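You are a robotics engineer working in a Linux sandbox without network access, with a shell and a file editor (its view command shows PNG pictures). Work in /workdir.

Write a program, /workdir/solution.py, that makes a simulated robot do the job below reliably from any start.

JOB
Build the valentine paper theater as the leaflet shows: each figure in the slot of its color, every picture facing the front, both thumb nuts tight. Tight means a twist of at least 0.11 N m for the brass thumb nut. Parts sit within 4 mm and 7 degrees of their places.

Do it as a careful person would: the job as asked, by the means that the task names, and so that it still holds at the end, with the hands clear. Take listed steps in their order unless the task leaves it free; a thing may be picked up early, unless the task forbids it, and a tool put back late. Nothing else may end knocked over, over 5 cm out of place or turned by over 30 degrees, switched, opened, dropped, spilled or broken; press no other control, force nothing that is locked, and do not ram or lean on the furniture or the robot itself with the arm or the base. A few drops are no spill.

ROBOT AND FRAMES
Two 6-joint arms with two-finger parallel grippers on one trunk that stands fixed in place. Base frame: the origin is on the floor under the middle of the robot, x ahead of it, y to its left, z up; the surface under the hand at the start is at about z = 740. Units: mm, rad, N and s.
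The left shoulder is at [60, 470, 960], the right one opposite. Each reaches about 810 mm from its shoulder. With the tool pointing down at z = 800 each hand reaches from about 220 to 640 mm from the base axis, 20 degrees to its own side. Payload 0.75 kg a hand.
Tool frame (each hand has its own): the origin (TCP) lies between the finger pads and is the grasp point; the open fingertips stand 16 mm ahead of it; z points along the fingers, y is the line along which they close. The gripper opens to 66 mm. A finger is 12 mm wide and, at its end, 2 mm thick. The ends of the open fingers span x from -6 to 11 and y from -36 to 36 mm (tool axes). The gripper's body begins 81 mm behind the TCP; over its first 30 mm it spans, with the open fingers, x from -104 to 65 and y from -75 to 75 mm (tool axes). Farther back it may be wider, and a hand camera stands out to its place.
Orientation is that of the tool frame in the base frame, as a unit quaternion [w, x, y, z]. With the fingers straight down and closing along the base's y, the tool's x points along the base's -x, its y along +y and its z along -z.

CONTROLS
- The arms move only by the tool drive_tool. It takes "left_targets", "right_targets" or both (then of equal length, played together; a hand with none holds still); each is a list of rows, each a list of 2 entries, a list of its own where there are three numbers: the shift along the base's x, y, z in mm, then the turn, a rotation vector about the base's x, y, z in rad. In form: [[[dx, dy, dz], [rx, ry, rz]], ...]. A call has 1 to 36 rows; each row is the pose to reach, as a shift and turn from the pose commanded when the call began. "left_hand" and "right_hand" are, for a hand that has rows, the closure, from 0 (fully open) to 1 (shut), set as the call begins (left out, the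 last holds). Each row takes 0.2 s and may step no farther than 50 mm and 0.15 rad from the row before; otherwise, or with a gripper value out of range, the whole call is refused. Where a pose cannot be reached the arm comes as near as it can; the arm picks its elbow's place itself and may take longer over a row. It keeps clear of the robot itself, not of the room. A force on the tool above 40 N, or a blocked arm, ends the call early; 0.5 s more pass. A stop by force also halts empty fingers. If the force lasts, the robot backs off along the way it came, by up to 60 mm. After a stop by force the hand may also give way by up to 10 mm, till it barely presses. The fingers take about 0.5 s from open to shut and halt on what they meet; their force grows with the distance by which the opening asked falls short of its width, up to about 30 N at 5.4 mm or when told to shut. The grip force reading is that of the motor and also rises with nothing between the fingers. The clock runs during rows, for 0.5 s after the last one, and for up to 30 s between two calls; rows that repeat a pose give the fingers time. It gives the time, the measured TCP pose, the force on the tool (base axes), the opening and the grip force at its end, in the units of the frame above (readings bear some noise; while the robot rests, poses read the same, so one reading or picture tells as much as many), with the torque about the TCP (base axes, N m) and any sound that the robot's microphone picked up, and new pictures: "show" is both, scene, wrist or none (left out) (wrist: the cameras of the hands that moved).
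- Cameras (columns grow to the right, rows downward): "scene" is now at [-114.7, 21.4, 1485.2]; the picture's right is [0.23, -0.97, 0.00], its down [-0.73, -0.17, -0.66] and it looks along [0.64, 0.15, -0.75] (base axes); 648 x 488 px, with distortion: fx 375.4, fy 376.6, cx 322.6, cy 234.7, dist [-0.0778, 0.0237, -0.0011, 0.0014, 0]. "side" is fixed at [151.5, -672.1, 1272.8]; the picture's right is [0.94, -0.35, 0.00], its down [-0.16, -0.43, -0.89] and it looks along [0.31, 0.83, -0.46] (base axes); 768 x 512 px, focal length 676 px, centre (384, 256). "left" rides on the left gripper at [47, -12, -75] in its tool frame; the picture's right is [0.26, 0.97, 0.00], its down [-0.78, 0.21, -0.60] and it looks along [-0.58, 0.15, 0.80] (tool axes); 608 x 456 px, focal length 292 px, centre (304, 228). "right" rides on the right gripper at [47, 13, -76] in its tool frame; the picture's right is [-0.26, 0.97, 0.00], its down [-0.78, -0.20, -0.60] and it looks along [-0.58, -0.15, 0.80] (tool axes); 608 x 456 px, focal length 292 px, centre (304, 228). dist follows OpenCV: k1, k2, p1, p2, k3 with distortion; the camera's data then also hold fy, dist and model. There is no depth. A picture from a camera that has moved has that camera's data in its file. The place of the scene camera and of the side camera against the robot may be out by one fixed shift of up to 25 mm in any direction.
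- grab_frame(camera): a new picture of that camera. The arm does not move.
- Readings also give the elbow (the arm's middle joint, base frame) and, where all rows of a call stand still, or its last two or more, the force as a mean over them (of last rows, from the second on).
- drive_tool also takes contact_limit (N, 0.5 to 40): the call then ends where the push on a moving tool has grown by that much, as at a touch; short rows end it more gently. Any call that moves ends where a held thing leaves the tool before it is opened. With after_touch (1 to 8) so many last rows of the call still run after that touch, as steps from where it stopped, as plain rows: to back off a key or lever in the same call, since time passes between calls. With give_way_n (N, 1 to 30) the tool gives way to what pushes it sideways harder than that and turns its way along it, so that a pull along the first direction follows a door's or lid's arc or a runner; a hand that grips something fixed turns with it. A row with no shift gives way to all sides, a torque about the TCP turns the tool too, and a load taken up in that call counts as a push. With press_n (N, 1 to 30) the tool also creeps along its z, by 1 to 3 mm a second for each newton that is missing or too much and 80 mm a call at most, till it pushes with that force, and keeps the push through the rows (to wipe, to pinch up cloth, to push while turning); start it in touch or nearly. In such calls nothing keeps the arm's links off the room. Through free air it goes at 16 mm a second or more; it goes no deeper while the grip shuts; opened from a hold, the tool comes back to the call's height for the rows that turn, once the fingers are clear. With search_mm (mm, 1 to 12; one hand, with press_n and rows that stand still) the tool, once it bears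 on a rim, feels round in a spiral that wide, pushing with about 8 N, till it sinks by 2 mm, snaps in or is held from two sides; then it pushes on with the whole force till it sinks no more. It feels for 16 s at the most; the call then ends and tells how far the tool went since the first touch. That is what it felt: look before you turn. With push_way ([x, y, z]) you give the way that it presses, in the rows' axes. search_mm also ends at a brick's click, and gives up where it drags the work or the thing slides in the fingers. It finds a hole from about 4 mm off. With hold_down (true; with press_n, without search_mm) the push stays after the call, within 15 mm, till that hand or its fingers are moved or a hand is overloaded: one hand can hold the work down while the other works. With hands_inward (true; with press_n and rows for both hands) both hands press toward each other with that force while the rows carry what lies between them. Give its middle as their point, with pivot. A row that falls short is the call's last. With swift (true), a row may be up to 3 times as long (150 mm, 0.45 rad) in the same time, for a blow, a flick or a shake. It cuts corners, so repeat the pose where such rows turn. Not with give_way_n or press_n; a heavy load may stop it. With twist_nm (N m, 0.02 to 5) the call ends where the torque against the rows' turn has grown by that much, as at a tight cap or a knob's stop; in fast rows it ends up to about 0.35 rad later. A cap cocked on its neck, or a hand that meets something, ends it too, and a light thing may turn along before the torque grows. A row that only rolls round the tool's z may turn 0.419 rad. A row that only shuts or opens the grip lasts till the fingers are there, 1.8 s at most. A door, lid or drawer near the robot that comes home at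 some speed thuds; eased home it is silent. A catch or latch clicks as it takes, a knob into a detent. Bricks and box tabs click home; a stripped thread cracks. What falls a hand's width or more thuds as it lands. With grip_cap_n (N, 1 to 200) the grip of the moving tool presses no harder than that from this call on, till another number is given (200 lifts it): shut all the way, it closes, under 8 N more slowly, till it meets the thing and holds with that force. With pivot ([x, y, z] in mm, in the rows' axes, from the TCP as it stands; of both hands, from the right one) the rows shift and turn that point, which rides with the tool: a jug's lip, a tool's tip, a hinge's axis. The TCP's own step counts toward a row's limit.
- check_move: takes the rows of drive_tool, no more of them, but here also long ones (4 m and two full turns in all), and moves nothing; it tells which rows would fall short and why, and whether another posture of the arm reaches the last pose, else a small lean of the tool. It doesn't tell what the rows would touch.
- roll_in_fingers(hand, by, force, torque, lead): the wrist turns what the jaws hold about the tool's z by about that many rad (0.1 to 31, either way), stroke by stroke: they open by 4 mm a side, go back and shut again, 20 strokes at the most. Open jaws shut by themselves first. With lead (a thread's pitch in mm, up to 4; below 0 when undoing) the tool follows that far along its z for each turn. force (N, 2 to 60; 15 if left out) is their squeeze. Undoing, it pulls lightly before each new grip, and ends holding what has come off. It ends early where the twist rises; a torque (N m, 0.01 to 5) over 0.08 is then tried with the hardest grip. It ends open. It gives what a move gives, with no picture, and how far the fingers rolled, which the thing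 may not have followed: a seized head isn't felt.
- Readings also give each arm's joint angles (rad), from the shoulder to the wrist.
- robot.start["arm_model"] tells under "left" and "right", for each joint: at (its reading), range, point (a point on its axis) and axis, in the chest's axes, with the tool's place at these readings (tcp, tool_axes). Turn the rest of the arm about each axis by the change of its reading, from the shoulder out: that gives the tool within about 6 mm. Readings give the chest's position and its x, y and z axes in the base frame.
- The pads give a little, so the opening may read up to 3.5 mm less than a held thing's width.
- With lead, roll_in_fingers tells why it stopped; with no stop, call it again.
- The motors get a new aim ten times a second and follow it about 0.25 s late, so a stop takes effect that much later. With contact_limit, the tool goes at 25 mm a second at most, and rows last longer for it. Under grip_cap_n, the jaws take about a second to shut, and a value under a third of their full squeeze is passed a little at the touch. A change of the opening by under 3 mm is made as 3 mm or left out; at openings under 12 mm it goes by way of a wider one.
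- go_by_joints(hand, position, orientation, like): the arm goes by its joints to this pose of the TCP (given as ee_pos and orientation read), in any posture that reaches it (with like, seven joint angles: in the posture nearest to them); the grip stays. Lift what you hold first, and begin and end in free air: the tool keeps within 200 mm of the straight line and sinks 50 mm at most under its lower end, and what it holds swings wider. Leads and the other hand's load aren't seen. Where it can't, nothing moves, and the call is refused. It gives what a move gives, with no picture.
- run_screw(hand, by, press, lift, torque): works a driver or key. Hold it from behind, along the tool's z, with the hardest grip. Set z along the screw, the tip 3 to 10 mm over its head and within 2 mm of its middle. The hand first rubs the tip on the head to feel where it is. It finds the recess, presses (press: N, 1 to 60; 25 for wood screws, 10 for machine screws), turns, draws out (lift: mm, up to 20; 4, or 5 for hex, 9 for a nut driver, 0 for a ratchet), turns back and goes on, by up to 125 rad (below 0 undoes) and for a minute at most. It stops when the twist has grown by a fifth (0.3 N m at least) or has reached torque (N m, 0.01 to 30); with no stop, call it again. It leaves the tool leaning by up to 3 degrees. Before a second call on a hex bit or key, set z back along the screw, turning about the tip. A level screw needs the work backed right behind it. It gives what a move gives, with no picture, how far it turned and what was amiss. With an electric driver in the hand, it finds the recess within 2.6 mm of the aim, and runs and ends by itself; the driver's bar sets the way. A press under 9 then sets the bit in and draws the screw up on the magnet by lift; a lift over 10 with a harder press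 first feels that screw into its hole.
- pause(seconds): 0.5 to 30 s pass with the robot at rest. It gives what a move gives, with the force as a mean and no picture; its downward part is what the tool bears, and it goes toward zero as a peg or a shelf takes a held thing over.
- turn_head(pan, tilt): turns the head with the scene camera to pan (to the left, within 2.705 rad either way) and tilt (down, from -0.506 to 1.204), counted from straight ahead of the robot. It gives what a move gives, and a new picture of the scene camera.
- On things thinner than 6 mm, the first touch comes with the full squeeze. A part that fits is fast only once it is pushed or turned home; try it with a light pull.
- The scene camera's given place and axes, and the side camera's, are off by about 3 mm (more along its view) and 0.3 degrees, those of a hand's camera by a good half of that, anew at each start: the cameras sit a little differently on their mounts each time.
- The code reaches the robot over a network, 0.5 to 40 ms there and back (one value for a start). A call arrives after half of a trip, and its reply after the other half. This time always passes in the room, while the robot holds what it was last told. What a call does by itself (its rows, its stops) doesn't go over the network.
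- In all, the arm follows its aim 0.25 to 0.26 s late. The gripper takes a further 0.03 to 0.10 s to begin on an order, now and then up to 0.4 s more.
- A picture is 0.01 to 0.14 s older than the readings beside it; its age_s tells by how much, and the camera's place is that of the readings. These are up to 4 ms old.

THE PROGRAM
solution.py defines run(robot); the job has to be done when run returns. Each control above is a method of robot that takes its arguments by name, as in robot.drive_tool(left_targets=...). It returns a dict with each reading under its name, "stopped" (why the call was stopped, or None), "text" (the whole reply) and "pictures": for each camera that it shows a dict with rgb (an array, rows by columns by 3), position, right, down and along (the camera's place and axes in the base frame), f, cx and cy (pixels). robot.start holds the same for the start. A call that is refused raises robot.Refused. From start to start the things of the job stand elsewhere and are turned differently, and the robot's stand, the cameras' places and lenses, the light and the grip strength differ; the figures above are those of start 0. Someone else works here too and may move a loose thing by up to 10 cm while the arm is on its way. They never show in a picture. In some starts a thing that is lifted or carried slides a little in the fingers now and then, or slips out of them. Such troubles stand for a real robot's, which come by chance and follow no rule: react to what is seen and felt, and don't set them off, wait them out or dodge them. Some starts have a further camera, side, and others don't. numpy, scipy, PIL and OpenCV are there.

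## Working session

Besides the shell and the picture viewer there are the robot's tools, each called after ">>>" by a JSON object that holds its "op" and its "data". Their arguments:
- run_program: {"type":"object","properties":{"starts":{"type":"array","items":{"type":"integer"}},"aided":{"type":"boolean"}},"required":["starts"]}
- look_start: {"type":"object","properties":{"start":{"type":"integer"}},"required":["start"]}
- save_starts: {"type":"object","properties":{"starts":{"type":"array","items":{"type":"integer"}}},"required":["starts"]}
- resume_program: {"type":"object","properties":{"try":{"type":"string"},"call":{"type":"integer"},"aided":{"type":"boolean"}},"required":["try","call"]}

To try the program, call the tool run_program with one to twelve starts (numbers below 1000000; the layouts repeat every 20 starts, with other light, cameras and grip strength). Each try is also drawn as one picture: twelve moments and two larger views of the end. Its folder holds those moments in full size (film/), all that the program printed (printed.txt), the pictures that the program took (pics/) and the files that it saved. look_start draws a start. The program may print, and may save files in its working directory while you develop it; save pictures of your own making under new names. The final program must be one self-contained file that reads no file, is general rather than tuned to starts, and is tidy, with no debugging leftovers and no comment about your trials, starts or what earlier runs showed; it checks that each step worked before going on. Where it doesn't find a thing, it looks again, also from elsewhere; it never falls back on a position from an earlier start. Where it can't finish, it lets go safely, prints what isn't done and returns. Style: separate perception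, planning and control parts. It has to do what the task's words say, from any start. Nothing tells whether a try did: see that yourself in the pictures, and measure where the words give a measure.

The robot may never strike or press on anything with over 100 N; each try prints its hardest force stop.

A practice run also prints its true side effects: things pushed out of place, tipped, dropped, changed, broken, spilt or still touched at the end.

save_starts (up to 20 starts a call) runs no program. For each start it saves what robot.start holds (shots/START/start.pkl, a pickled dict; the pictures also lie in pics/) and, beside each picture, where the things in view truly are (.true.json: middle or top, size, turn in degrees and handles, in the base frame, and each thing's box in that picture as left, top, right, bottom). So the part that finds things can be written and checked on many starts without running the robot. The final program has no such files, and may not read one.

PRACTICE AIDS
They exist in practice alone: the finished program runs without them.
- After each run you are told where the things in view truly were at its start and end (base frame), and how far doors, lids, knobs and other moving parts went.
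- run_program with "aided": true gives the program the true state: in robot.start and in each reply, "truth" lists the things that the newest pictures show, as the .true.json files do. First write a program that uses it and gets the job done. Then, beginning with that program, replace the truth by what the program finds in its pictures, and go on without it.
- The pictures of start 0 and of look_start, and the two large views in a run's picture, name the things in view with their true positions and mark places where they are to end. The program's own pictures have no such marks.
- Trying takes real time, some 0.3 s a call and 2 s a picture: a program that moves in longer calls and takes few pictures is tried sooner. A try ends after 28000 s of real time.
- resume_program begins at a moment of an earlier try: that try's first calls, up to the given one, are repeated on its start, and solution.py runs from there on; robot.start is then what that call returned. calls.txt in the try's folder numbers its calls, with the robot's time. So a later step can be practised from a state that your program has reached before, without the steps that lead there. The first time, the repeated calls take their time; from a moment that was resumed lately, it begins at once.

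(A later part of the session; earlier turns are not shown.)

```bash
cd /workdir; cat src/g_world.py; cat src/j_hand.py
```

```text
# ============================================================================
# Perception: the things on the board, and finding them
# ============================================================================

def from_above(view, image, level, x_range, y_range, cell):
    """An image of the view as it lies on a level plane: rows along x, columns along y."""
    x, y = np.meshgrid(np.arange(*x_range, cell), np.arange(*y_range, cell), indexing="ij")
    points = apply(inverse(view.pose), np.dstack([x, y, np.full(x.shape, level)]))
    pixels = np.where(points[..., 2:] > 10, view.pixels(points), -10).astype(np.float32)
    return cv2.remap(image, pixels[..., 0], pixels[..., 1], cv2.INTER_LINEAR)


def best_places(evidence, footprint, headings, cell, rim, gap):
    """Score a footprint at every cell and heading: evidence inside it counts for it, evidence round it against it."""
    half = int(np.linalg.norm(footprint, axis=1).max() / cell + rim / cell + 2)
    padded = np.pad(evidence.astype(np.float32), half)
    scores = []
    for angle in headings:
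        inside = np.zeros((2 * half + 1,) * 2, np.uint8)
        corners = footprint @ turn(EZ * angle)[:2, :2].T / cell + half
        cv2.fillPoly(inside, [np.rint(corners[:, ::-1] * 16).astype(np.int32)], 1, shift=4)
        outside = cv2.distanceTransform(1 - inside, cv2.DIST_L2, 3) * cell
        around = (outside > gap) & (outside < rim)
        kernel = 0.5 * (inside / inside.sum() - around / around.sum())
        scores.append(cv2.matchTemplate(padded, kernel.astype(np.float32), cv2.TM_CCORR))
    return np.max(scores, 0), np.asarray(headings)[np.argmax(scores, 0)]


def strangeness(view, drawing):
    """Where the mat or the table should show: 1 where something else does, -1 where they do. Elsewhere 0."""
    rgb = cv2.GaussianBlur(view.rgb.astype(np.float32), (0, 0), 0.8) + 8
    tint, bright = rgb / rgb.sum(2, keepdims=True), rgb.sum(2)
    drawn = drawing.colours[drawing.face]
    drawn /= drawn.sum(2, keepdims=True)
    strange, known = np.ones(bright.shape, np.float32), np.zeros(bright.shape, bool)
    for ground in (MAT, TABLE, WOOD):
        there = (np.abs(drawn - np.divide(ground, sum(ground))).sum(2) < 0.004) & ~view.robot
        if there.sum() > 200:
            unlike = np.maximum(np.linalg.norm(tint - np.median(tint[there], 0), axis=2) / 0.038,
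                                (bright / np.percentile(bright[there], 75) - 1) / 0.25)
            near = cv2.dilate(there.astype(np.uint8), np.ones((5, 5), np.uint8)) > 0
            strange[near] = np.minimum(strange, 2 * unlike - 2)[near]
            known |= there
    known = cv2.erode(known.astype(np.uint8), np.ones((3, 3), np.uint8)) > 0
    return np.maximum(strange, -1) * known


Doubt = namedtuple("Doubt", "body shift degrees frame", defaults=[None])


class World:
    def __init__(self, start):
        belief = self.belief = Belief()
        self.trunk = Body(belief, "trunk", None, pose())
        self.head = Body(belief, "head camera", None, pose(), self.trunk)
        self.arms = {name: Arm(belief, self.trunk, name, start) for name in SIDES}
        self.table = Body(belief, "table", table_shape(), pose())
        self.board = Body(belief, "board", board_shape(), pose())
        self.stage = Body(belief, "stage", stage_shape(), pose(STAGE_HOME), None, (2, 2, 0), (0, 0, 1))
        parts = [Body(belief, name, cut_out_shape(*look), pose((*stand, 752)), None, (0.2, 0.2, 0.1), (0.5, 1.5, 0.5))
                 for name, (stand, _, *look) in CUT_OUTS.items()]
        parts += [Body(belief, name, flat_shape(*look), pose((*stand, 751)), None, (0.2, 0.2, 0.1), (0.1, 1.5, 0.1))
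                  for name, (stand, _, *look) in FLATS.items()]
        parts += [Body(belief, name + " wall", wall_shape(), wall_pose(side, *WALL_STAND, 763), None,
                       (0.2, 0.2, 0.1), (1, 0.1, 0.2)) for name, side in SIDES.items()]
        parts += [Body(belief, "roof", roof_shape(), pose())]
        parts += [Body(belief, name + " nut", nut_shape(), pose()) for name in SIDES]
        self.fingers = [Body(belief, "finger", finger_shape(side), pose()) for side in (1, -1)]
        self.parts, self.arm_gap = {part.name: part for part in parts}, 38.0
        self.unplaced = {self.parts[name] for name in ("roof", "left nut", "right nut")}

    def drawn(self):
        placed = [part for part in self.parts.values() if part not in self.unplaced]
        return [self.table, self.board, self.stage] + placed

    def held_by(self, arm):
        return next((part for part in self.parts.values() if part.parent is arm), None)

    def other(self, arm):
        return next(one for one in self.arms.values() if one is not arm)

    def see(self, view, *doubts):
        """Take in a picture. A doubted body that does not show where it is believed to be is sought farther off."""
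        belief, drawn = self.belief, self.drawn()
        groups = [[body for body in drawn if body.rides_on(doubt.body)] for doubt in doubts]
        seen = belief.fit(view, [body for body in drawn[1:] if not any(body in group for group in groups)], drawn)
        for doubt, group in zip(doubts, groups):
            before = belief.snapshot()
            near = belief.fit(view, group, drawn)
            if agreement(near) < 0.7:
                after = belief.snapshot()
                belief.restore(before)
                doubt.body.loosen(*doubt[1:])
                far = belief.fit(view, group, drawn)
                if agreement(far) > agreement(near) + 0.12:
                    say('   WIDE', doubt.body.name, agreement(near), agreement(far), six(inverse(after[1][belief.members.index(doubt.body)]) @ doubt.body.state))  # dev
                    near = far
                else:
                    belief.restore(after)
            seen.update(near)
        keep(view, drawn)  # dev
        return seen

    def lose(self, part):
        part.put(None, part.pose, 0, 0)
        self.unplaced.add(part)

    def slide_stage(self, place, about):
        """The stage was pulled to about this place by a hand at that point. The board may have gone along a little."""
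        self.trunk.loosen((0.7, 0.7, 0), (0, 0, 0.07), pose())
        self.stage.put(None, pose((*place[:2, 3], STAGE_TOP), turn(EZ * heading(place))), 0, 0)
        self.stage.loosen((1.5, 1.5, 0), (0, 0, 2.5), pose(about))

    def find_stage(self, view):
        """Seek the stage, with what stands on it, near its last place and then all round that."""
        stage, group = self.stage, [body for body in self.drawn() if body.rides_on(self.stage)]
        seen = self.see(view, Doubt(stage, (30, 30, 0), (0, 0, 15)))
        last, best = stage.pose, (agreement({body: seen[body] for body in group}), self.belief.snapshot())
        before = best[1]
        for shift in circle((0, 0), 130, 8):
            if best[0] > 0.5:
                break
            self.belief.restore(before)
            stage.put(None, shifted(last, (*shift, 0)), (25, 25, 0), (0, 0, 15))
            merit = agreement(self.belief.fit(view, group, self.drawn()))
            if merit > best[0] + 0.05:
                best = merit, self.belief.snapshot()
        self.belief.restore(best[1])
        say('   stage', best[0], six(stage.pose))  # dev
        return best[0] > 0.4

    def likely_places(self, view, footprint, height, headings, count=3):
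        """The places on and round the board at which something of this outline and height shows, the best first."""
        cell, x_range, y_range = 2.0, (-240, 180), (-420, 420)
        strange = strangeness(view, Drawing(view, self.drawn()))
        evidence = from_above(view, strange, BOARD_TOP + height, x_range, y_range, cell)
        score, angle = best_places(evidence, footprint, headings, cell, 12, 5)
        for _ in range(count):
            row, column = np.unravel_index(np.argmax(score), score.shape)
            spot = x_range[0] + row * cell, y_range[0] + column * cell
            ground = BOARD_TOP if (np.abs(spot) < np.divide(BOARD_SIZE, 2)).all() else TABLE_TOP
            yield score[row, column], pose((*spot, ground), turn(EZ * angle[row, column]))
            cv2.circle(score, (int(column), int(row)), 12, -9.0, -1)

    def try_guesses(self, view, part, guesses):
        """Fit a lost part from each guess (a score, a pose and how far that may be off), and keep the best good fit."""
        before, best = self.belief.snapshot(), (1.0, None)
        for score, place, *spreads in guesses:
            self.belief.restore(before)
            part.put(None, place, 0, 0)
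            part.loosen(*spreads)
            merit = score + agreement(self.belief.fit(view, [part], self.drawn() + [part]))
            if part.pose[2, 2] < 0.9:
                merit += room(apply(part.pose, part.shape.samples[:, :3]), [self.board, self.stage], -1.5) / 15 + 0.1
            say('   candidate', part.name, score, merit, six(part.pose))  # dev
            if merit > best[0]:
                best = merit, self.belief.snapshot()
        self.belief.restore(best[1] or before)
        if best[1]:
            self.unplaced.remove(part)

    def find_loose(self, view, part):
        """Seek the roof or a nut in a picture."""
        if part.name == "roof":
            places = self.likely_places(view, rectangle((0, 0), ROOF_SIZE), 15, np.arange(0, 180, 4) * DEG)
            guesses = [(score, shifted(place, EZ * (BOARD_TOP + 7 - place[2, 3])), (3, 3, 2), (4, 6, 2))
                       for score, place in places]
        else:
            places = self.likely_places(view, circle((0, 0), NUT_WIDTH), 8, [0.0])
            guesses = [(score, place, (3, 3, 0), 0) for score, place in places]
        self.try_guesses(view, part, guesses)

    def find_fallen(self, view, part, stand):
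        """Seek the bush in a picture: upright in or on its stand, or lying or leaning on either face."""
        self.see(view)
        guesses = [(0.55, stand, 0.5, 2)] + [(0.55, stand @ pose((x, 0, TAB)), (2, 3, 0.5), 3) for x in (-5, 5)]
        footprint = np.array(CUT_OUTS[part.name][2])[:, ::-1] - (BUSH_MIDDLE, 0)
        tilts = (0 * EY, 30 * EY, -30 * EY, 18 * EX, -18 * EX)
        for score, place in list(self.likely_places(view, footprint, 6, np.arange(0, 180, 10) * DEG, 2)):
            for angle, back, tilt in product((0, np.pi), (False, True), tilts):
                guess, slack = lying(part, turned(place, EZ * angle), back, tilt), 6 if tilt.any() else 0.5
                hinge = pose(lowest_point(part, guess))
                guesses.append((min(score, 0.55) - slack / 80, guess, (3.5, 3.5, 0.2), (slack, slack, 7), hinge))
        self.try_guesses(view, part, [guess for guess in guesses if guess[0] > 0.25])
        keep(view, self.drawn())  # dev

    def find_rolled(self, view, part, angle):
        """Seek the held bush, which has rolled in its plane by about this angle, either way and about either end."""
        arm, pivots = part.parent, [np.array((0, y, BUSH_MIDDLE)) for y in (-28, 0, 28)]
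        guesses = [(0.6, part.pose @ pose(pivot, turn(EX * angle * way)) @ pose(-pivot), (2, 3, 3), (5, 6, 2))
                   for pivot in pivots for way in (1, -1)]
        self.lose(part)
        self.try_guesses(view, part, guesses)
        self.unplaced.discard(part)
        part.put(arm, inverse(arm.pose) @ part.pose, 0.5, 0.5)

    def calibrate_camera(self, arm, view):
        """Fit a hand camera's mount to the outlines of its fingers."""
        for finger, side in zip(self.fingers, (1, -1)):
            finger.put(arm, pose((0, side * arm.opening / 2, 0)), 0, 0)
        view.robot = np.zeros_like(view.robot)
        return self.belief.fit(view, self.fingers, self.fingers)

    def find_board(self, picture):
        """Place the robot against the board, which the head camera finds by its blue mat."""
        self.trunk.put(None, pose(), 0, 0)
        self.head.put(self.trunk, given_pose(picture), 13, 0.3)
        view = View(picture, self.head)
        red, _, blue = np.moveaxis(cv2.blur(view.rgb, (3, 3)).astype(np.float32), 2, 0)
        evidence = np.clip(((blue - red) / (blue + red + 20) + 0.05) * 10, -1, 1) * ~view.robot
        cell, x_range, y_range = 5, (100, 950), (-700, 700)
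        score, angle = best_places(from_above(view, evidence, BOARD_TOP, x_range, y_range, cell),
                                   rectangle((0, 0), BOARD_SIZE), np.arange(-24, 25, 3) * DEG, cell, 30, 0)
        row, column = np.unravel_index(np.argmax(score), score.shape)
        board = pose((x_range[0] + row * cell, y_range[0] + column * cell, 0), turn(EZ * angle[row, column]))
        self.trunk.put(None, inverse(board), 0, 0)
        self.trunk.loosen((20, 20, 2), (0, 0, 2), pose())
        return self.belief.fit(view, self.drawn()[1:], self.drawn())


def lowest_point(part, place):
    corners = apply(place, part.shape.corners)
    return corners[np.argmin(corners[:, 2])]


def lying(bush, frame, back, tilt=0 * EY):
    """The bush lying on a frame's origin: foot toward -x, back or picture up, and then tilted by so many degrees."""
    place = frame @ pose(rotation=turn(tilt * DEG) @ turn(EY * np.pi / 2) @ turn(EZ * np.pi * back))
    place = place @ pose(-EZ * BUSH_MIDDLE)
    return shifted(place, EZ * (frame[2, 3] - lowest_point(bush, place)[2]))


def wall_pose(side, x, apart, height):
    return pose((x, side * apart, height), turn(EZ * (side < 0) * np.pi))


# ============================================================================
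# Control: moving one soft arm to true poses
# ============================================================================

class Lag:
    """How far each joint rests from its command: a bias, a sag under weight, and friction against its last way."""

    def __init__(self):
        self.terms = np.array([[1, 1.5, 0, 0, 0, 0], [0, 2.5, 3.3, 13, 5, 0],
                               [3.5, 2.5, 3, 2.3, 1.6, 3.3], [0, 1.4, 1.7, 0, 0, 0]]).T * 1e-3
        spread = np.array([[1, 2, 2, 1, 1, 1], [0, 0.7, 1, 6, 6, 0],
                           [2, 2, 2, 1.5, 1.5, 2], [0, 0.7, 0.8, 2, 2, 0]]).T * 1e-3
        self.covariance = spread[:, :, None] ** 2 * np.eye(4)

    @staticmethod
    def factors(weight, way):
        return np.c_[np.ones(6), weight, -way, -way * np.abs(weight)]

    def of(self, weight, way):
        return (self.terms * self.factors(weight, way)).sum(1)

    def learn(self, weight, way, seen, moved):
        factors = self.factors(weight, way)
        self.covariance[:, 0, 0] += 0.0003 ** 2
        along = np.einsum("jab,jb->ja", self.covariance, factors)
        gain = along / ((along * factors).sum(1) + 0.002 ** 2)[:, None] * moved[:, None]
        self.terms += gain * np.clip(seen - self.of(weight, way), -0.01, 0.01)[:, None]
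        self.covariance -= gain[:, :, None] * along[:, None, :]


def eased(count):
    """The parts of a move at which its rows end: even steps, and shorter ones at the end."""
    return np.r_[np.arange(1, count), count - 0.35, count - 0.1, count] / count


class Hand:
    ROW_SHIFT, ROW_TURN, ROWS = 48.0, 0.145, 36

    def __init__(self, robot, world, name):
        self.robot, self.world, self.name, self.arm = robot, world, name, world.arms[name]
        self.lag, self.way, self.grip_order = Lag(), np.zeros(6), {}
        self.aimed = self.arm.joints.copy()
        self.command = self.command_for(self.aimed, self.way)

    @property
    def aim(self):
        return self.arm.pose_at(self.aimed)

    def command_for(self, joints, way):
        return chain(self.arm.side, joints - self.lag.of(weight_on(self.arm.side, joints), way))[0]

    def take_in(self, reply):
        for arm in self.world.arms.values():
            arm.read(reply)
        return reply

    def synchronise(self):
        """Go to the present place by an absolute command, so that the robot's command is known exactly."""
        self.aimed, self.way = self.arm.joints.copy(), np.zeros(6)
        self.command = self.command_for(self.aimed, self.way)
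        x, y, z, w = Rotation.from_matrix(self.command[:3, :3]).as_quat()
        try:
            self.take_in(self.robot.go_by_joints(hand=self.name, position=self.command[:3, 3].tolist(),
                                                 orientation=[w, x, y, z], like=np.insert(self.aimed, 2, 0).tolist()))
        except self.robot.Refused:
            self.command = self.arm.reading

    def send(self, commands):
        """Play commanded poses as rows, in as many calls as they need."""
        rows, last = [], self.command
        options, self.grip_order = self.grip_order, {}
        for command in commands:
            shift, angle = apart(last, command)
            count = int(max(shift / self.ROW_SHIFT, angle / self.ROW_TURN)) + 1
            rows += [between(last, command, (k + 1) / count) for k in range(count)]
            last = command
        for part in np.array_split(np.array(rows), (len(rows) - 1) // self.ROWS + 1):
            options[self.name + "_targets"] = [[(row[:3, 3] - self.command[:3, 3]).tolist(),
                                                turn_vector(row @ inverse(self.command)).tolist()] for row in part]
            reply = self.take_in(self.robot.drive_tool(**options))
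            self.command = part[-1]
            if reply["stopped"] or "out of reach" in reply["text"]:
                say('STOP', self.name, reply["stopped"], reply["text"][:300])  # dev
                self.world.arm_gap += 20 * ("other arm" in reply["text"])
                self.synchronise()
                raise Trouble("the %s arm stopped: %s" % (self.name, reply["stopped"] or "out of reach"))

    def follow(self, path, free):
        """Drive through joint angles, given as they should read."""
        commands, before = [], self.arm.joints
        for joints in path:
            self.way = np.clip(self.way + (joints - self.aimed) / 0.0005, -1, 1)
            self.aimed = joints
            commands.append(self.command_for(joints, self.way))
        self.send(commands)
        if free:
            self.lag.learn(self.arm.weight, self.way, self.arm.joints - joints_for(self.arm.side, self.command),
                           (self.arm.joints - before) * self.way > 0.002)

    def swing(self, tool):
        """Go to a pose with all joints turning evenly."""
        start, end = self.aimed, self.arm.joints_to_reach(tool)
        count = int(max(np.abs(end - start) * (600, 600, 450, 300, 300, 300)) / 40) + 1
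        self.follow([start + (end - start) * part for part in eased(count)], True)

    def glide(self, *tools, pace=20.0, free=False, wait=0):
        """Go through poses along straight lines, by so many mm a row, after so many rows at rest."""
        path = [self.aimed] * wait
        for start, end in zip((self.aim,) + tools, tools):
            shift, angle = apart(start, end)
            count = int(max(shift, angle * 250) / pace) + 1
            parts = eased(count) if end is tools[-1] else np.arange(1, count + 1) / count
            path += [self.arm.joints_to_reach(between(start, end, part)) for part in parts]
        self.follow(path, free)

    def travel(self, tool):
        """Go to a pose over whatever is in between."""
        if distance(self.aim, tool, 200) < 8:
            return self.glide(tool)
        over_start, over_goal = route(self.world, self.arm, self.aim, tool)
        if apart(self.aim, over_start)[0] > 1:
            self.glide(over_start, free=True)
        self.swing(over_goal)
        if apart(over_goal, tool)[0] > 1:
            self.glide(tool, free=True)

    def park(self):
        rest = self.world.trunk.pose @ pose((250, self.arm.side * 340, 1050), DOWN)
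        if apart(self.aim, rest)[0] > 15:
            self.travel(rest)

    def watch(self, target, normal, busy, screen):
        """Go to the best place to look at a target from, if there is one."""
        for tool in islice(viewpoints(self.world, self.arm, target, normal, busy, screen), 6):
            say('  lookout', (tool @ self.arm.camera.state)[:3, 3] - target)  # dev
            self.order_opening(66)
            with suppress(NoWay):
                return self.travel(tool)

    def settle(self, tool, tolerance=1.0, tries=3):
        """Shift the aim by what is still missing."""
        for _ in range(tries):
            missing = tool[:3, 3] - self.arm.pose[:3, 3]
            if np.linalg.norm(missing) < tolerance:
                break
            self.glide(shifted(self.aim, 0.7 * missing))

    def back_off(self):
        self.glide(self.aim @ pose(-EZ * APPROACH), pace=8)

    def order_opening(self, width):
        """The fingers go to this width as the next move begins."""
        self.grip_order = {self.name + "_hand": float(np.clip(1 - width / 66, 0, 1))}

    def open_to(self, width):
        self.order_opening(width)
        self.send([self.command] * 3)

    def picture(self):
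        return View(self.robot.grab_frame(camera=self.name)["pictures"][self.name], self.arm.camera)

    def look(self, *doubts):
        return self.world.see(self.picture(), *doubts)
```

```bash
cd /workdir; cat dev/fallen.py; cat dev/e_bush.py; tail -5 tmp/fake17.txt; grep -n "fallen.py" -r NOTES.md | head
```

```text
exec(open('/workdir/dev/vis2.py').read())
cases=eval(sys.argv[1]); tiles=[]
for run,k0,n in cases:
    R=Run(run); w=R.w
    for k in [k for k in sorted(R.K) if k>=k0][:n]:
        P=R.K[k]['bodies']; w.unplaced=set(w.parts.values())
        for name,p in P.items():
            if name!='bush': R.B[name].put(None,p,0,0); w.unplaced.discard(R.B[name])
        cam=Body(w.belief,'cam',None,R.K[k]['pose'],None,3,0.5); v=View(pic(R.L,k),cam); part=w.parts['bush']
        C=[]; say=lambda *a: C.append(a) if 'candidate' in a[0] else None; t0=time.time()
        w.find_fallen(v,part,pose((-70,-155,752))); C.sort(key=lambda c:-c[3])
        T=[x for x in R.L[k][2].get('truth',[]) if 'bush' in x['name']]; b=[x for x in R.L[0][2]['truth'] if 'stage' in x['name'] or 'board' in x['name']]
        b=np.array(b[0]['centre'][:2])-((41,0) if 'stage' in b[0]['name'] else (0,0))
        print(run,k,list(R.L[k][2]['pictures'])[0],'found' if part not in w.unplaced else 'no',apply(part.pose,EZ*16.2).round(),round(np.arccos(part.pose[2,2])/DEG),round(part.pose[2,0],2),'|',[(np.array(x['centre'])-(*b,0),x['tilt']) for x in T],np.round([c[3] for c in C[:4]],2),round(time.time()-t0,1))
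        if len(sys.argv)>2:
            v.pose=cam.pose; E=Edges(v,Drawing(v,w.drawn()),[part,w.board]); E.search(3); ag=(E.strength*np.exp(-0.5*(E.offset/0.8)**2)).sum(1)*3
            c=np.clip(v.project(apply(part.pose,EZ*16)).astype(int),60,[v.width-60,v.height-60]); tiles.append(overlay(v,E,ag,4,(c[0]-60,c[1]-60,c[0]+60,c[1]+60),flip=False))
if tiles: cv2.imwrite('tmp/o.png',np.hstack(tiles)[:,:,::-1])


def experiment(robot):
    import os
    crew = Crew(robot); P = crew.planner
    job = next(j for j in P.jobs if j.may_lie); P.jobs.remove(job); P.jobs.insert(0, job)
    del P.jobs[1:]; others = [j for j in leaflet(crew.world) if not j.may_lie]; P.jobs += others; P.roof = next(j for j in others if j.part.name == 'roof')
    P.better_place = lambda job: None
    rng = np.random.default_rng(int(abs(robot.start['left_ee_pos'][0]) * 10 + robot.start['pictures']['scene']['rgb'].sum() % 1000))
    crew.persist(crew.survey)
    left = [int(os.environ.get('ROUNDS', 2))]; bring = Handling.bring

    def dropping(self):
        if left[0] <= 0 or REC.time > 150: return bring(self)
        left[0] -= 1; h = rng.uniform(15, 120); say('DROP from', h)
        self.hand.travel(shifted(job.stand, (rng.choice([-1, 1]) * rng.uniform(1, 9), rng.uniform(-8, 8), h)) @ inverse(self.part.state)); self.hand.open_to(66); self.world.lose(self.part)
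        raise Trouble('dropped')
    Handling.bring = dropping
    look = Crew.look_for_fallen
    def limited(self, *a):
        if REC.time > 420: raise SystemError('time')
        return look(self, *a)
    Crew.look_for_fallen = limited
    Crew.TRIES = 6
    try: crew.persist(crew.do, job); print('BUSH IN')
    except Trouble: print('GAVE UP')
    except SystemError: print('TIME')
```

```bash
cd /workdir; cat src/i_jobs.py
```

```text
# ============================================================================
# Planning: the leaflet's steps, the grips for them, and where the stage stands
# ============================================================================

PAD = np.array([3.0, 0.0, 8.0])
APPROACH, HOVER = 40.0, 12.0

Grip = namedtuple("Grip", "arm tool cost sweep lying", defaults=[0.0, False])
Solid = namedtuple("Solid", "shape pose")


def grip_at(point, rotation):
    """The tool pose that has the middle of its pads at this point."""
    return pose(point, rotation) @ pose(-PAD)


def grip_over(point, rotation, floor):
    """The same, drawn back along the fingers until their tips end at this height."""
    tool = grip_at(point, rotation)
    lowest = apply(tool, [(-3, 0, 16.7), (8.6, 0, 16.7)])[:, 2].min()
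    return tool @ pose(EZ * (floor - lowest) / rotation[2, 2])


def askew(tool, degrees):
    """The pose turned about its pads, out of the plane of what they hold."""
    return tool @ pose(PAD, turn(EX * degrees * DEG)) @ pose(-PAD)


def from_side(side, degrees):
    """Closing along x, leaning in from the arm's side."""
    return leaning(-side * np.pi / 2, degrees * DEG, -side * np.pi / 2)


def from_front(degrees):
    """Closing along y, leaning away from the robot."""
    return leaning(0, degrees * DEG, 0)


def card_grips(arm, spots, flipped):
    """By its faces, at one of these spots: how far toward the arm, how high, and what that costs."""
    return [Grip(arm, grip_at((0, arm.side * offset, height), from_side(arm.side, tilt) @ turn(EZ * np.pi * flip)),
                 ((tilt - 30) / 25) ** 2 + cost + 0.2 * (flip != flipped))
            for tilt in (22, 30, 38, 42, 46, 54, 62, 70) for offset, height, cost in spots for flip in (0, 1)]


def wall_grips(arm):
    return [Grip(arm, inverse(wall_pose(arm.side, 0, 0, 0)) @ grip_at((-offset, 0, 108), from_front(tilt)),
                 ((tilt - 25) / 25) ** 2 + (offset / 40) ** 2) for tilt in range(15, 66, 10) for offset in (0, 20, 36)]


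def roof_grips(arm):
    """By the ends of its block."""
    return [Grip(arm, grip_over((0, 0, 15), from_front(tilt), ROOF_PLATE + 1.5), ((tilt - 20) / 25) ** 2)
            for tilt in range(10, 61, 10)]


def nut_grips(arm):
    """A leaning hand turns the nut by sweeping round it, so far to either side."""
    return [Grip(arm, grip_over((0, 0, 8), leaning(bearing, tilt * DEG, bearing), 2.5),
                 (tilt / 22) ** 2 + (tilt / 32) ** 6 + 25 / sweep, sweep * DEG)
            for bearing in -arm.side * np.arange(18, 80, 18) * DEG for tilt in range(0, 49, 8)
            for sweep in ((72, 54, 36) if tilt else (144,))]


def lying_grip(arm, lean, back=False, rolled=False):
    """By the edges of the bush where it has fallen, the fingertips on the ground and leaning toward its foot."""
    rotation = from_front(90 - lean) @ turn(EZ * np.pi * rolled)
    tip = np.linspace((-1.5, 0, 16.7), (8.6, 0, 16.7), 11) @ rotation.T
    deepest = tip[:, 0].max()
    tool = pose((CARD - deepest, 0, BUSH_MIDDLE - tip[tip[:, 0] > deepest - 1.5, 2].mean()), rotation)
    return Grip(arm, turned(tool, EZ * np.pi * back, (0, 0, 0)), (lean / 45) ** 2, lying=True)


def bush_grips(arm):
    """In front of the red flat there is no room for a hand across the card, so it is taken by its edges."""
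    return [Grip(arm, pose((0, 0, 18.5), from_front(tilt)) @ pose((-3, 0, -11)), ((tilt - 50) / 15) ** 2)
            for tilt in (45, 50, 55, 60)] + [lying_grip(arm, lean) for lean in (33, 38)]


def stage_grips(arm, name, standing):
    """The stage is pulled by the front edge of a wall, or before that by the rim beside the wall's slot."""
    side = SIDES[name]
    if name + " wall" in standing:
        front = -43 if "red flat" in standing else -40
        return [Grip(arm, grip_at((front, side * WALL_APART, height), from_front(tilt)),
                     ((tilt - 50) / 25) ** 2 + height / 200)
                for tilt in (40, 50, 60) for height in (25, 45)]
    return [Grip(arm, grip_over((x, side * 80.1, -2), from_front(tilt), -6), ((tilt - 20) / 25) ** 2 + (x / 40) ** 2)
            for tilt in (10, 20, 30, 40, 48) for x in (2, -14)]


class Job:
    """One part, its seat on the stage, and the grips that can take it there.

    depth: how far it goes down from where it enters. widths: the fingers' opening round it, on it and when they let go.
    play: how far, in mm and degrees, it may sit off. turns: in how many turns about the vertical it looks the same.
    drop: how far over its seat it may be let go. thread: the part of the depth that it has to be screwed down.
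    """

    def __init__(self, stage, part, seat, depth, grips, widths, play, facing=EX, host=None, turns=1, drop=0, thread=0):
        self.part, self.seat, self.depth, self.grips, self.play, self.facing = part, seat, depth, grips, play, facing
        self.turns, self.drop, self.thread = turns, drop, thread
        self.open, self.shut, self.loose = widths
        self.base, self.seat_on_base = (host.part, inverse(host.seat) @ seat) if host else (stage, seat)
        self.stand, self.may_lie = part.pose, any(grip.lying for grip in grips)
        self.fits, self.picks = {}, {}

    def lies(self):
        return self.may_lie and self.part.pose[2, 2] < 0.9

    def seat_pose(self):
        return self.base.pose @ self.seat_on_base

    def doubt(self):
        """How far off the part may have come to rest. The grooves hide a flat's ends, and hold them."""
        return Doubt(self.part, (2, 0, 12) if self.drop else (2, 2, 4), 3)

    def sits(self):
        shift, angle = apart(self.seat_pose(), self.part.pose)
        return shift < 3 and angle < 5 * DEG

    def tools(self, grip):
        """The poses of the hand at the seat, on the stage."""
        angles = sorted({-grip.sweep, 0.0, grip.sweep}, key=abs)
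        return [self.seat @ pose(rotation=turn(EZ * angle)) @ grip.tool for angle in angles]


def leaflet(world):
    """The jobs in the leaflet's order."""
    arms, jobs = world.arms, {}
    card_play = (0.2, 0.2, 0.1), (0.3, 1.5, 0.5)

    def add(name, *details, **more):
        jobs[name] = Job(world.stage, world.parts[name], *details, **more)

    def beside(stand):
        return arms["left" if stand[1] > 0 else "right"]

    for name, (slot, _) in FIGURE_SLOTS.items():
        top = world.parts[name].shape.boxes[0, 1, 2]
        grips = card_grips(beside(CUT_OUTS[name][0]), [(0, top - 13, 0), (0, top - 5, 0.4)], False)
        add(name, pose((*slot, -TAB)), TAB, grips, (20, 1.8, 14), card_play)
    for name, side in SIDES.items():
        add(name + " wall", wall_pose(side, WALL_MIDDLE, WALL_APART, 0), WALL_TAB, wall_grips(arms[name]), (30, 11, 26),
            ((0.2, 0.2, 0.1), (0.15, 0.1, 0.2)), facing=EY)
    for name, (stand, groove, *_) in FLATS.items():
        spots = [(offset, FLAT_HEIGHT - 6, (offset / 60) ** 2) for offset in (0, 20, 40, 55)]
        grips = card_grips(beside(stand), spots, True)
        add(name, pose((WALL_MIDDLE + groove, 0, 0)), WALL_HEIGHT, grips, (22, 1.8, 12), ((0.3, 0.4, 0.3), 0.15),
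            facing=unit((1, np.sign(stand[1]), 0)), drop=30)
    add("roof", pose((WALL_MIDDLE, 0, WALL_HEIGHT)), STUD_HEIGHT, roof_grips(arms["left"]) + roof_grips(arms["right"]),
        (64, 43, 58), ((1, 1, 0.2), (0.1, 0.2, 0.7)), facing=unit((0, 1, 1)), turns=2)
    for name, side in SIDES.items():
        add(name + " nut", pose((WALL_MIDDLE, side * STUD_APART, WALL_HEIGHT + ROOF_PLATE)), STUD_HEIGHT - ROOF_PLATE,
            nut_grips(arms[name]), (42, 23, 38), ((0.2, 0.2, 0.5), 0), turns=20, thread=6)
    add("bush", pose((*BUSH_SLOT, -TAB)), TAB, bush_grips(arms["right"]), (66, 56.4, 64), card_play, facing=EY)
    add("heart", jobs["roof"].seat @ pose(EZ * (ROOF_HEIGHT - TAB)), TAB, card_grips(arms["left"], [(9, 46, 0)], True),
        (20, 1.8, 14), card_play, host=jobs["roof"])
    return list(jobs.values())


def cheapest(options, terms):
    """The least cost and its option; `terms` yields the parts of an option's cost, the quickest to work out first."""
    best = (np.inf, None)
    for option in options:
        total = 0.0
        for term in terms(option):
            total += term
            if total >= best[0]:
                break
        else:
            best = (total, option)
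    return best


def pinch_cost(clear):
    return max(0.0, 6 / (clear + 3) - 0.4) if clear > 0 else np.inf


def stretch_cost(spare):
    return max(0.0, 1 - spare / 30) if spare > 0 else np.inf


def approach_poses(tool):
    """The poses of a hand that takes a part: at it, on the way in, and lifted."""
    return tool, tool @ pose(-EZ * APPROACH / 2), tool @ pose(-EZ * APPROACH), shifted(tool, EZ * 25)


def spots(places):
    """Poses on the mat as points: x, y and the turn as an arc in mm."""
    return np.array([(*place[:2, 3], 100 * heading(place)) for place in places])


class Planner:
    DRAG_COST = 1.2
    ROOF_REST = pose((BATTEN[0] - 50, 0, BOARD_TOP))
    RIM = np.array([point for point in skin([(z, -58, 58, -86, 86) for z in (-10, 0)], 5)
                    if (abs(point[:2]) == (58, 86)).any()])

    def __init__(self, world):
        self.world, self.jobs = world, leaflet(world)
        places = [pose((x, y, STAGE_TOP), turn(EZ * yaw * DEG))
                  for yaw in range(-50, 51, 10) for y in range(-65, 66, 13) for x in range(-17, 44, 12)]
        self.places = [place for place in places if self.stands_free(place, [world.board])]
        self.roof = next(job for job in self.jobs if job.part.name == "roof")
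        self.table, self.theaters, self.stands = {}, {}, Solid(Shape(), world.board.pose)
        self.stands.shape.boxes = world.board.shape.boxes[1:]
        self.drags = np.array([self.drag_costs(place) for place in self.places]) * (1 - np.eye(len(self.places)))

    def drag_costs(self, stage):
        """The cost of pulling the stage from this pose to each of the places. Turning it strains the grip most."""
        away = spots(self.places) - spots([stage])
        return self.DRAG_COST + np.linalg.norm(away[:, :2], axis=1) / 300 + np.abs(away[:, 2]) / 90

    def forget(self):
        """Drop what was worked out for loose parts where they lay."""
        for job in self.jobs:
            if job.turns > 1 or job.may_lie:
                job.picks.clear()
                self.table.pop(job, None)

    def built(self, job, stage):
        """What stands on the stage before this job, as one solid."""
        if job not in self.theaters:
            self.theaters[job] = shape = Shape()
            earlier = self.jobs[:self.jobs.index(job)] if job else self.jobs
            corners = [apply(one.seat, box) for one in earlier for box in one.part.shape.boxes]
            shape.boxes = np.sort(corners + [np.zeros((2, 3))], axis=1)
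        return [Solid(self.theaters[job], stage), Solid(self.world.stage.shape, stage)]

    def waiting(self, job):
        """What stands round the stage while this job's part is in the hand."""
        later = self.jobs[self.jobs.index(job) + 1:] if job else []
        return [self.world.table, self.world.board] + [one.part for one in later if one.part not in self.world.unplaced]

    def fit(self, job, grip):
        """The cost of the hand's closeness to the theater, and how far over its seat the part has to be let go."""
        if id(grip) not in job.fits:
            stage = pose(STAGE_HOME)
            tools, theater = [stage @ tool for tool in job.tools(grip)], self.built(job, stage)
            clear = {drop: clearance(grip.arm, [shifted(tool, EZ * drop) for tool in tools], job.loose, theater)
                     for drop in ([3] if grip.lying else range(0, job.drop + 1, 5))}
            job.fits[id(grip)] = min((pinch_cost(clear[drop]) + drop / 20, drop) for drop in clear)
        return job.fits[id(grip)]

    def access_cost(self, job, grip, tool):
        """The cost of taking or leaving a part with the hand at this pose, whatever the stage's place."""
        poses = approach_poses(tool)
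        cost = stretch_cost(min(spare_reach(grip.arm, one) for one in poses))
        if not np.isfinite(cost):
            return cost
        clear = clearance(grip.arm, poses[:3], job.open, self.waiting(job), BOARD_TOP + 12)
        if grip.lying and clear > -1:
            clear = min(clear, clearance(grip.arm, poses[:2], job.open, [self.stands])) + 1
        return cost + pinch_cost(clear)

    def theater_cost(self, job, grip, tool, stage):
        """What the theater at this pose adds to that."""
        return pinch_cost(clearance(grip.arm, approach_poses(tool), job.open, self.built(job, stage)) - 3)

    def pick(self, job, grip, stage):
        """The cost of taking the part with this grip: which of its like turns is taken, and how askew."""
        def terms(option):
            like, skew = option
            yield (skew / 9) ** 2
            tool = job.part.pose @ pose(rotation=turn(EZ * like)) @ askew(grip.tool, skew)
            if (id(grip), option) not in job.picks:
                rolls = abs(grip.arm.joints_to_reach(tool)[[3, 5]]).sum()
                job.picks[id(grip), option] = self.access_cost(job, grip, tool) + (job.turns > 1) * rolls / 20
            yield job.picks[id(grip), option]
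            yield self.theater_cost(job, grip, tool, stage)

        if job.part.parent is not None:
            return 0.0, (0.0, 0)
        if grip.lying != job.lies():
            return np.inf, None
        likes = 2 * np.pi * np.arange(job.turns) / job.turns
        skews = sorted(range(-16, 17, 2), key=abs) if job.drop else [0]
        options = [(like, skew) for like in likes for skew in skews]
        if job.turns > 1:
            options.sort(key=lambda option: job.picks.get((id(grip), option), 0))
        return cheapest(options, terms)

    def choose(self, job, stage, margin=0.0):
        """The least cost of a job with the stage at this pose, and the grip for it."""
        def terms(grip):
            yield grip.cost
            tools = [stage @ tool for tool in job.tools(grip)]
            yield np.inf if min(wrist_spare(grip.arm, tool) for tool in tools) < margin else 0
            cost, drop = self.fit(job, grip)
            yield cost
            if grip.sweep and abs(grip.arm.joints_to_reach(tools[0])[5]) + grip.sweep > JOINT_HIGH[5] - 0.2:
                yield np.inf
            yield stretch_cost(min(spare_reach(grip.arm, shifted(tool, EZ * height))
                                   for tool in tools for height in (drop, job.depth + HOVER)) - margin)
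            yield self.pick(job, grip, stage)[0]
            tools = [shifted(tool, EZ * drop) for tool in tools]
            yield pinch_cost(clearance(grip.arm, tools, job.loose, self.waiting(job)) - margin / 2)

        return cheapest(sorted(job.grips, key=lambda grip: grip.cost), terms)

    def stands_free(self, stage, others, margin=5.5):
        return room(apply(stage, self.RIM), others, margin + 1) > margin

    def loose(self, job):
        """The parts that lie on the mat until this job is done."""
        return [one.part for one in self.jobs[self.jobs.index(job):]
                if one.turns > 1 and one.part.parent is None and one.part not in self.world.unplaced]

    def outlook(self, job, roof=None):
        """For this job and each later one, the least cost of all from there on with the stage at each of the places."""
        ahead, result = np.zeros(len(self.places)), [np.zeros(len(self.places))]
        for one in self.jobs[self.jobs.index(job):][::-1]:
            if one not in self.table:
                standing = [later.part for later in self.jobs[self.jobs.index(one):] if later.turns == 1]
                self.table[one] = np.array([self.choose(one, place, 4)[0] if self.stands_free(place, standing)
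                                            else np.inf for place in self.places])
            others = [roof if roof and part.shape is roof.shape else part for part in self.loose(one)]
            free = np.array([self.stands_free(place, others) for place in self.places])
            own = np.where(free, np.minimum(self.table[one], 30), 60)
            ahead = own + (ahead + self.drags).min(1)
            result.insert(0, ahead)
        return result

    def cost_of_staying(self, job, outlook):
        """The least cost of all from this job on, if it is done with the stage where it is."""
        so_far, least, drags = 0.0, np.inf, self.drag_costs(self.world.stage.pose)
        for one, later in zip(self.jobs[self.jobs.index(job):], outlook[1:]):
            so_far += self.choose(one, self.world.stage.pose)[0]
            least = min(least, so_far + (later + drags).min())
            if so_far > least:
                break
        return min(least, so_far)

    def round_stage(self, job):
        """What stands round the stage before this job."""
        return self.waiting(job)[1:] + ([job.part] if job and job.part.parent is None else [])

    def ways(self, job, goals):
        """For each goal to which the stage can slide before this job: the poses at which its way there bends."""
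        around = self.round_stage(job)
        nodes = [self.world.stage.pose] + goals + [place for place in self.places if self.stands_free(place, around)]
        points, lengths = spots(nodes), np.zeros((len(nodes),) * 2)
        for a, b in cKDTree(points).query_pairs(23):
            clear = room(apply(between(nodes[a], nodes[b], 0.5), self.RIM), around, 12) + 4 * (a == 0)
            lengths[a, b] = (clear > 2) * (np.linalg.norm(points[a] - points[b]) + 0.1) * (1 + 12 / max(clear, 2))
        before = dijkstra(lengths, directed=False, indices=0, return_predecessors=True)[1]
        for node in range(1, len(goals) + 1):
            way = [node]
            while way[0] > 0:
                way.insert(0, before[way[0]])
            if way[0] == 0:
                yield self.straightened([nodes[k] for k in way], around)

    def straightened(self, way, around):
        if len(way) < 3:
            return way

        def is_wide(start, end):
            gone = [(stage, min(distance(stage, start), distance(stage, end))) for stage in along([start, end])[2:]]
            return all(self.stands_free(stage, around, min(11, 3 + far / 6)) for stage, far in gone)

        end = next((k for k in range(len(way) - 1, 1, -1) if is_wide(way[0], way[k])), 1)
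        return way[:1] + self.straightened(way[end:], around)

    def pull(self, job, way):
        """The least cost of pulling the stage along a way before this job, and the grip for it."""
        path = along(way)

        def terms(grip):
            yield grip.cost
            yield stretch_cost(min(spare_reach(grip.arm, stage @ grip.tool) for stage in path))
            yield pinch_cost(room(hand_points(grip.arm, grip.tool, 22), self.built(job, pose())[:1], 3) + 5)
            yield pinch_cost(clearance(grip.arm, [stage @ grip.tool for stage in path], 22, self.round_stage(job)) - 2)

        standing = [one.part.name for one in (self.jobs[:self.jobs.index(job)] if job else self.jobs)]
        return cheapest([grip for arm in self.world.arms.values() for name in SIDES
                         for grip in stage_grips(arm, name, standing)], terms)

    def first_pull(self, job, goals):
        """A grip, and as much of the way to the first goal within reach as that grip can go."""
        for way in self.ways(job, goals):
            for end in range(len(way) - 1, 0, -1):
                for place in along(way[end - 1:end + 1], 18)[:0:-1]:
                    cost, grip = self.pull(job, way[:end] + [place])
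                    if cost < 4:
                        return grip, way[1:end] + [place]
        return None

    def better_place(self, job):
        """The pull that should come before this job, if any."""
        if self.choose(job, self.world.stage.pose)[0] < 1 and not self.table:
            return None
        outlook = self.outlook(job)
        staying, moving = self.cost_of_staying(job, outlook), outlook[0] + self.drag_costs(self.world.stage.pose)
        goals = [self.places[k] for k in np.argsort(moving)[:20]
                 if moving[k] < staying and np.isfinite(self.table[job][k])]
        return self.first_pull(job, goals) if goals else None

    def roof_is_in_the_way(self, job):
        roof = self.world.parts["roof"]
        if roof not in self.loose(job) or not self.table or np.linalg.norm((roof.pose - self.ROOF_REST)[:2, 3]) < 5:
            return False
        once_moved = self.outlook(job, Solid(roof.shape, self.ROOF_REST))[0].min()
        return once_moved + self.DRAG_COST < self.outlook(job)[0].min()


class Rescue:
    """Plans the moves by which the fallen bush comes to lie picture up, and so that it can be taken to its slot."""

    def __init__(self, planner, job):
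        self.planner, self.job, self.stage = planner, job, planner.world.stage.pose
        self.arms, self.place = list(planner.world.arms.values()), job.part.pose
        self.back, self.level = self.place[2, 0] > 0, abs(self.place[2, 1]) < 0.2
        self.around = [planner.stands] + planner.built(job, self.stage) + planner.waiting(job)[2:]
        free = [spot for spot in product(range(-125, 0, 20), range(-300, 301, 20), [BOARD_TOP])
                if room(np.array([spot]), self.around, 50) > 40]
        free.sort(key=lambda spot: np.linalg.norm(spot - self.place[:3, 3]))
        self.frames = [pose(spot, turn(EZ * yaw * DEG)) for spot in free[::2][:40] for yaw in range(0, 360, 30)]

    def cost(self, grip, place):
        tool = place @ grip.tool
        cost = self.planner.access_cost(self.job, grip, tool)
        return cost + self.planner.theater_cost(self.job, grip, tool, self.stage) if np.isfinite(cost) else cost

    def onward_cost(self, place, back=False):
        """The cost of taking it at this place with a leaning hand, which can then stand it up."""
        grips = [lying_grip(arm, 45, True) for arm in self.arms] if back else self.job.grips
        return min(self.cost(grip, place) for grip in grips if grip.lying)

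    def is_done(self):
        return self.level and not self.back and self.onward_cost(self.place) < 1.5

    def best_move(self, back, tilts, worst=np.inf):
        """The cheapest grip and a pose to let go at, such that it comes to lie on this face; or None."""
        bush = self.job.part
        grips = [lying_grip(arm, lean, self.back, rolled)
                 for arm in self.arms for lean in range(-45, 46, 15) for rolled in (False, True)]
        taking = [(grip.cost + self.cost(grip, self.place), grip, tilt) for grip in grips for tilt in tilts
                  if (lying(bush, pose(), back, EY * tilt) @ grip.tool)[2, 2] < -0.4]
        landing = [min(worst, 2 * self.onward_cost(lying(bush, frame, back), back)) for frame in self.frames]
        options = [(first + then + np.linalg.norm((frame - self.place)[:2, 3]) / 500 + height / 30,
                    grip, shifted(frame, EZ * height), tilt)
                   for first, grip, tilt in taking if first < 3 for then, frame in zip(landing, self.frames)
                   for height in ((3, 12) if tilt else (0,))]

        def terms(option):
            cost, grip, frame, tilt = option
            yield cost
            yield self.cost(grip, lying(bush, frame, back, EY * tilt))

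        best = cheapest(sorted(options, key=lambda option: option[0]), terms)[1]
        return best and (best[1], lying(bush, best[2], back, EY * best[3]))

    def next_move(self):
        """To let it go on edge so that it falls on its back, or to lay it where a leaning hand can take it."""
        turning = self.level and self.back and self.best_move(False, (-75, 75), 2)
        return turning or self.level and self.best_move(self.back, (0,))

    def drag(self):
        """An arm, its pose with the fingertips on the bush, and a shift away from what the bush lies against."""
        middle, outline = apply(self.place, EZ * BUSH_MIDDLE), load_points(self.job.part, self.place)
        outline[:, 2] = BOARD_TOP + 2
        shift = max(lift(circle((0, 0), 56, 16), 2, 0), key=lambda one: np.sum(
            [room(outline + one * part, self.around, 15) for part in (0.2, 0.6, 1)]) - max(0, -130 - (middle + one)[0]))

        def terms(option):
            arm, tool = option
            tools = [tool, shifted(tool, shift), tool @ pose(-EZ * APPROACH)]
            yield (1 + tool[2, 2]) * 3 + stretch_cost(min(spare_reach(arm, one) for one in tools))
            yield pinch_cost(clearance(arm, tools, 10, self.around) + 2)

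        options = [(arm, pose(middle, leaning(bearing * DEG, tilt * DEG, bearing * DEG)) @ pose((-3, 0, -16.7)))
                   for arm in self.arms for bearing in range(-90, 91, 30) for tilt in (5, 20, 35)]
        best = cheapest(options, terms)[1]
        if best is None:
            raise Trouble("no hand can get at the " + self.job.part.name)
        return (*best, shift)
```

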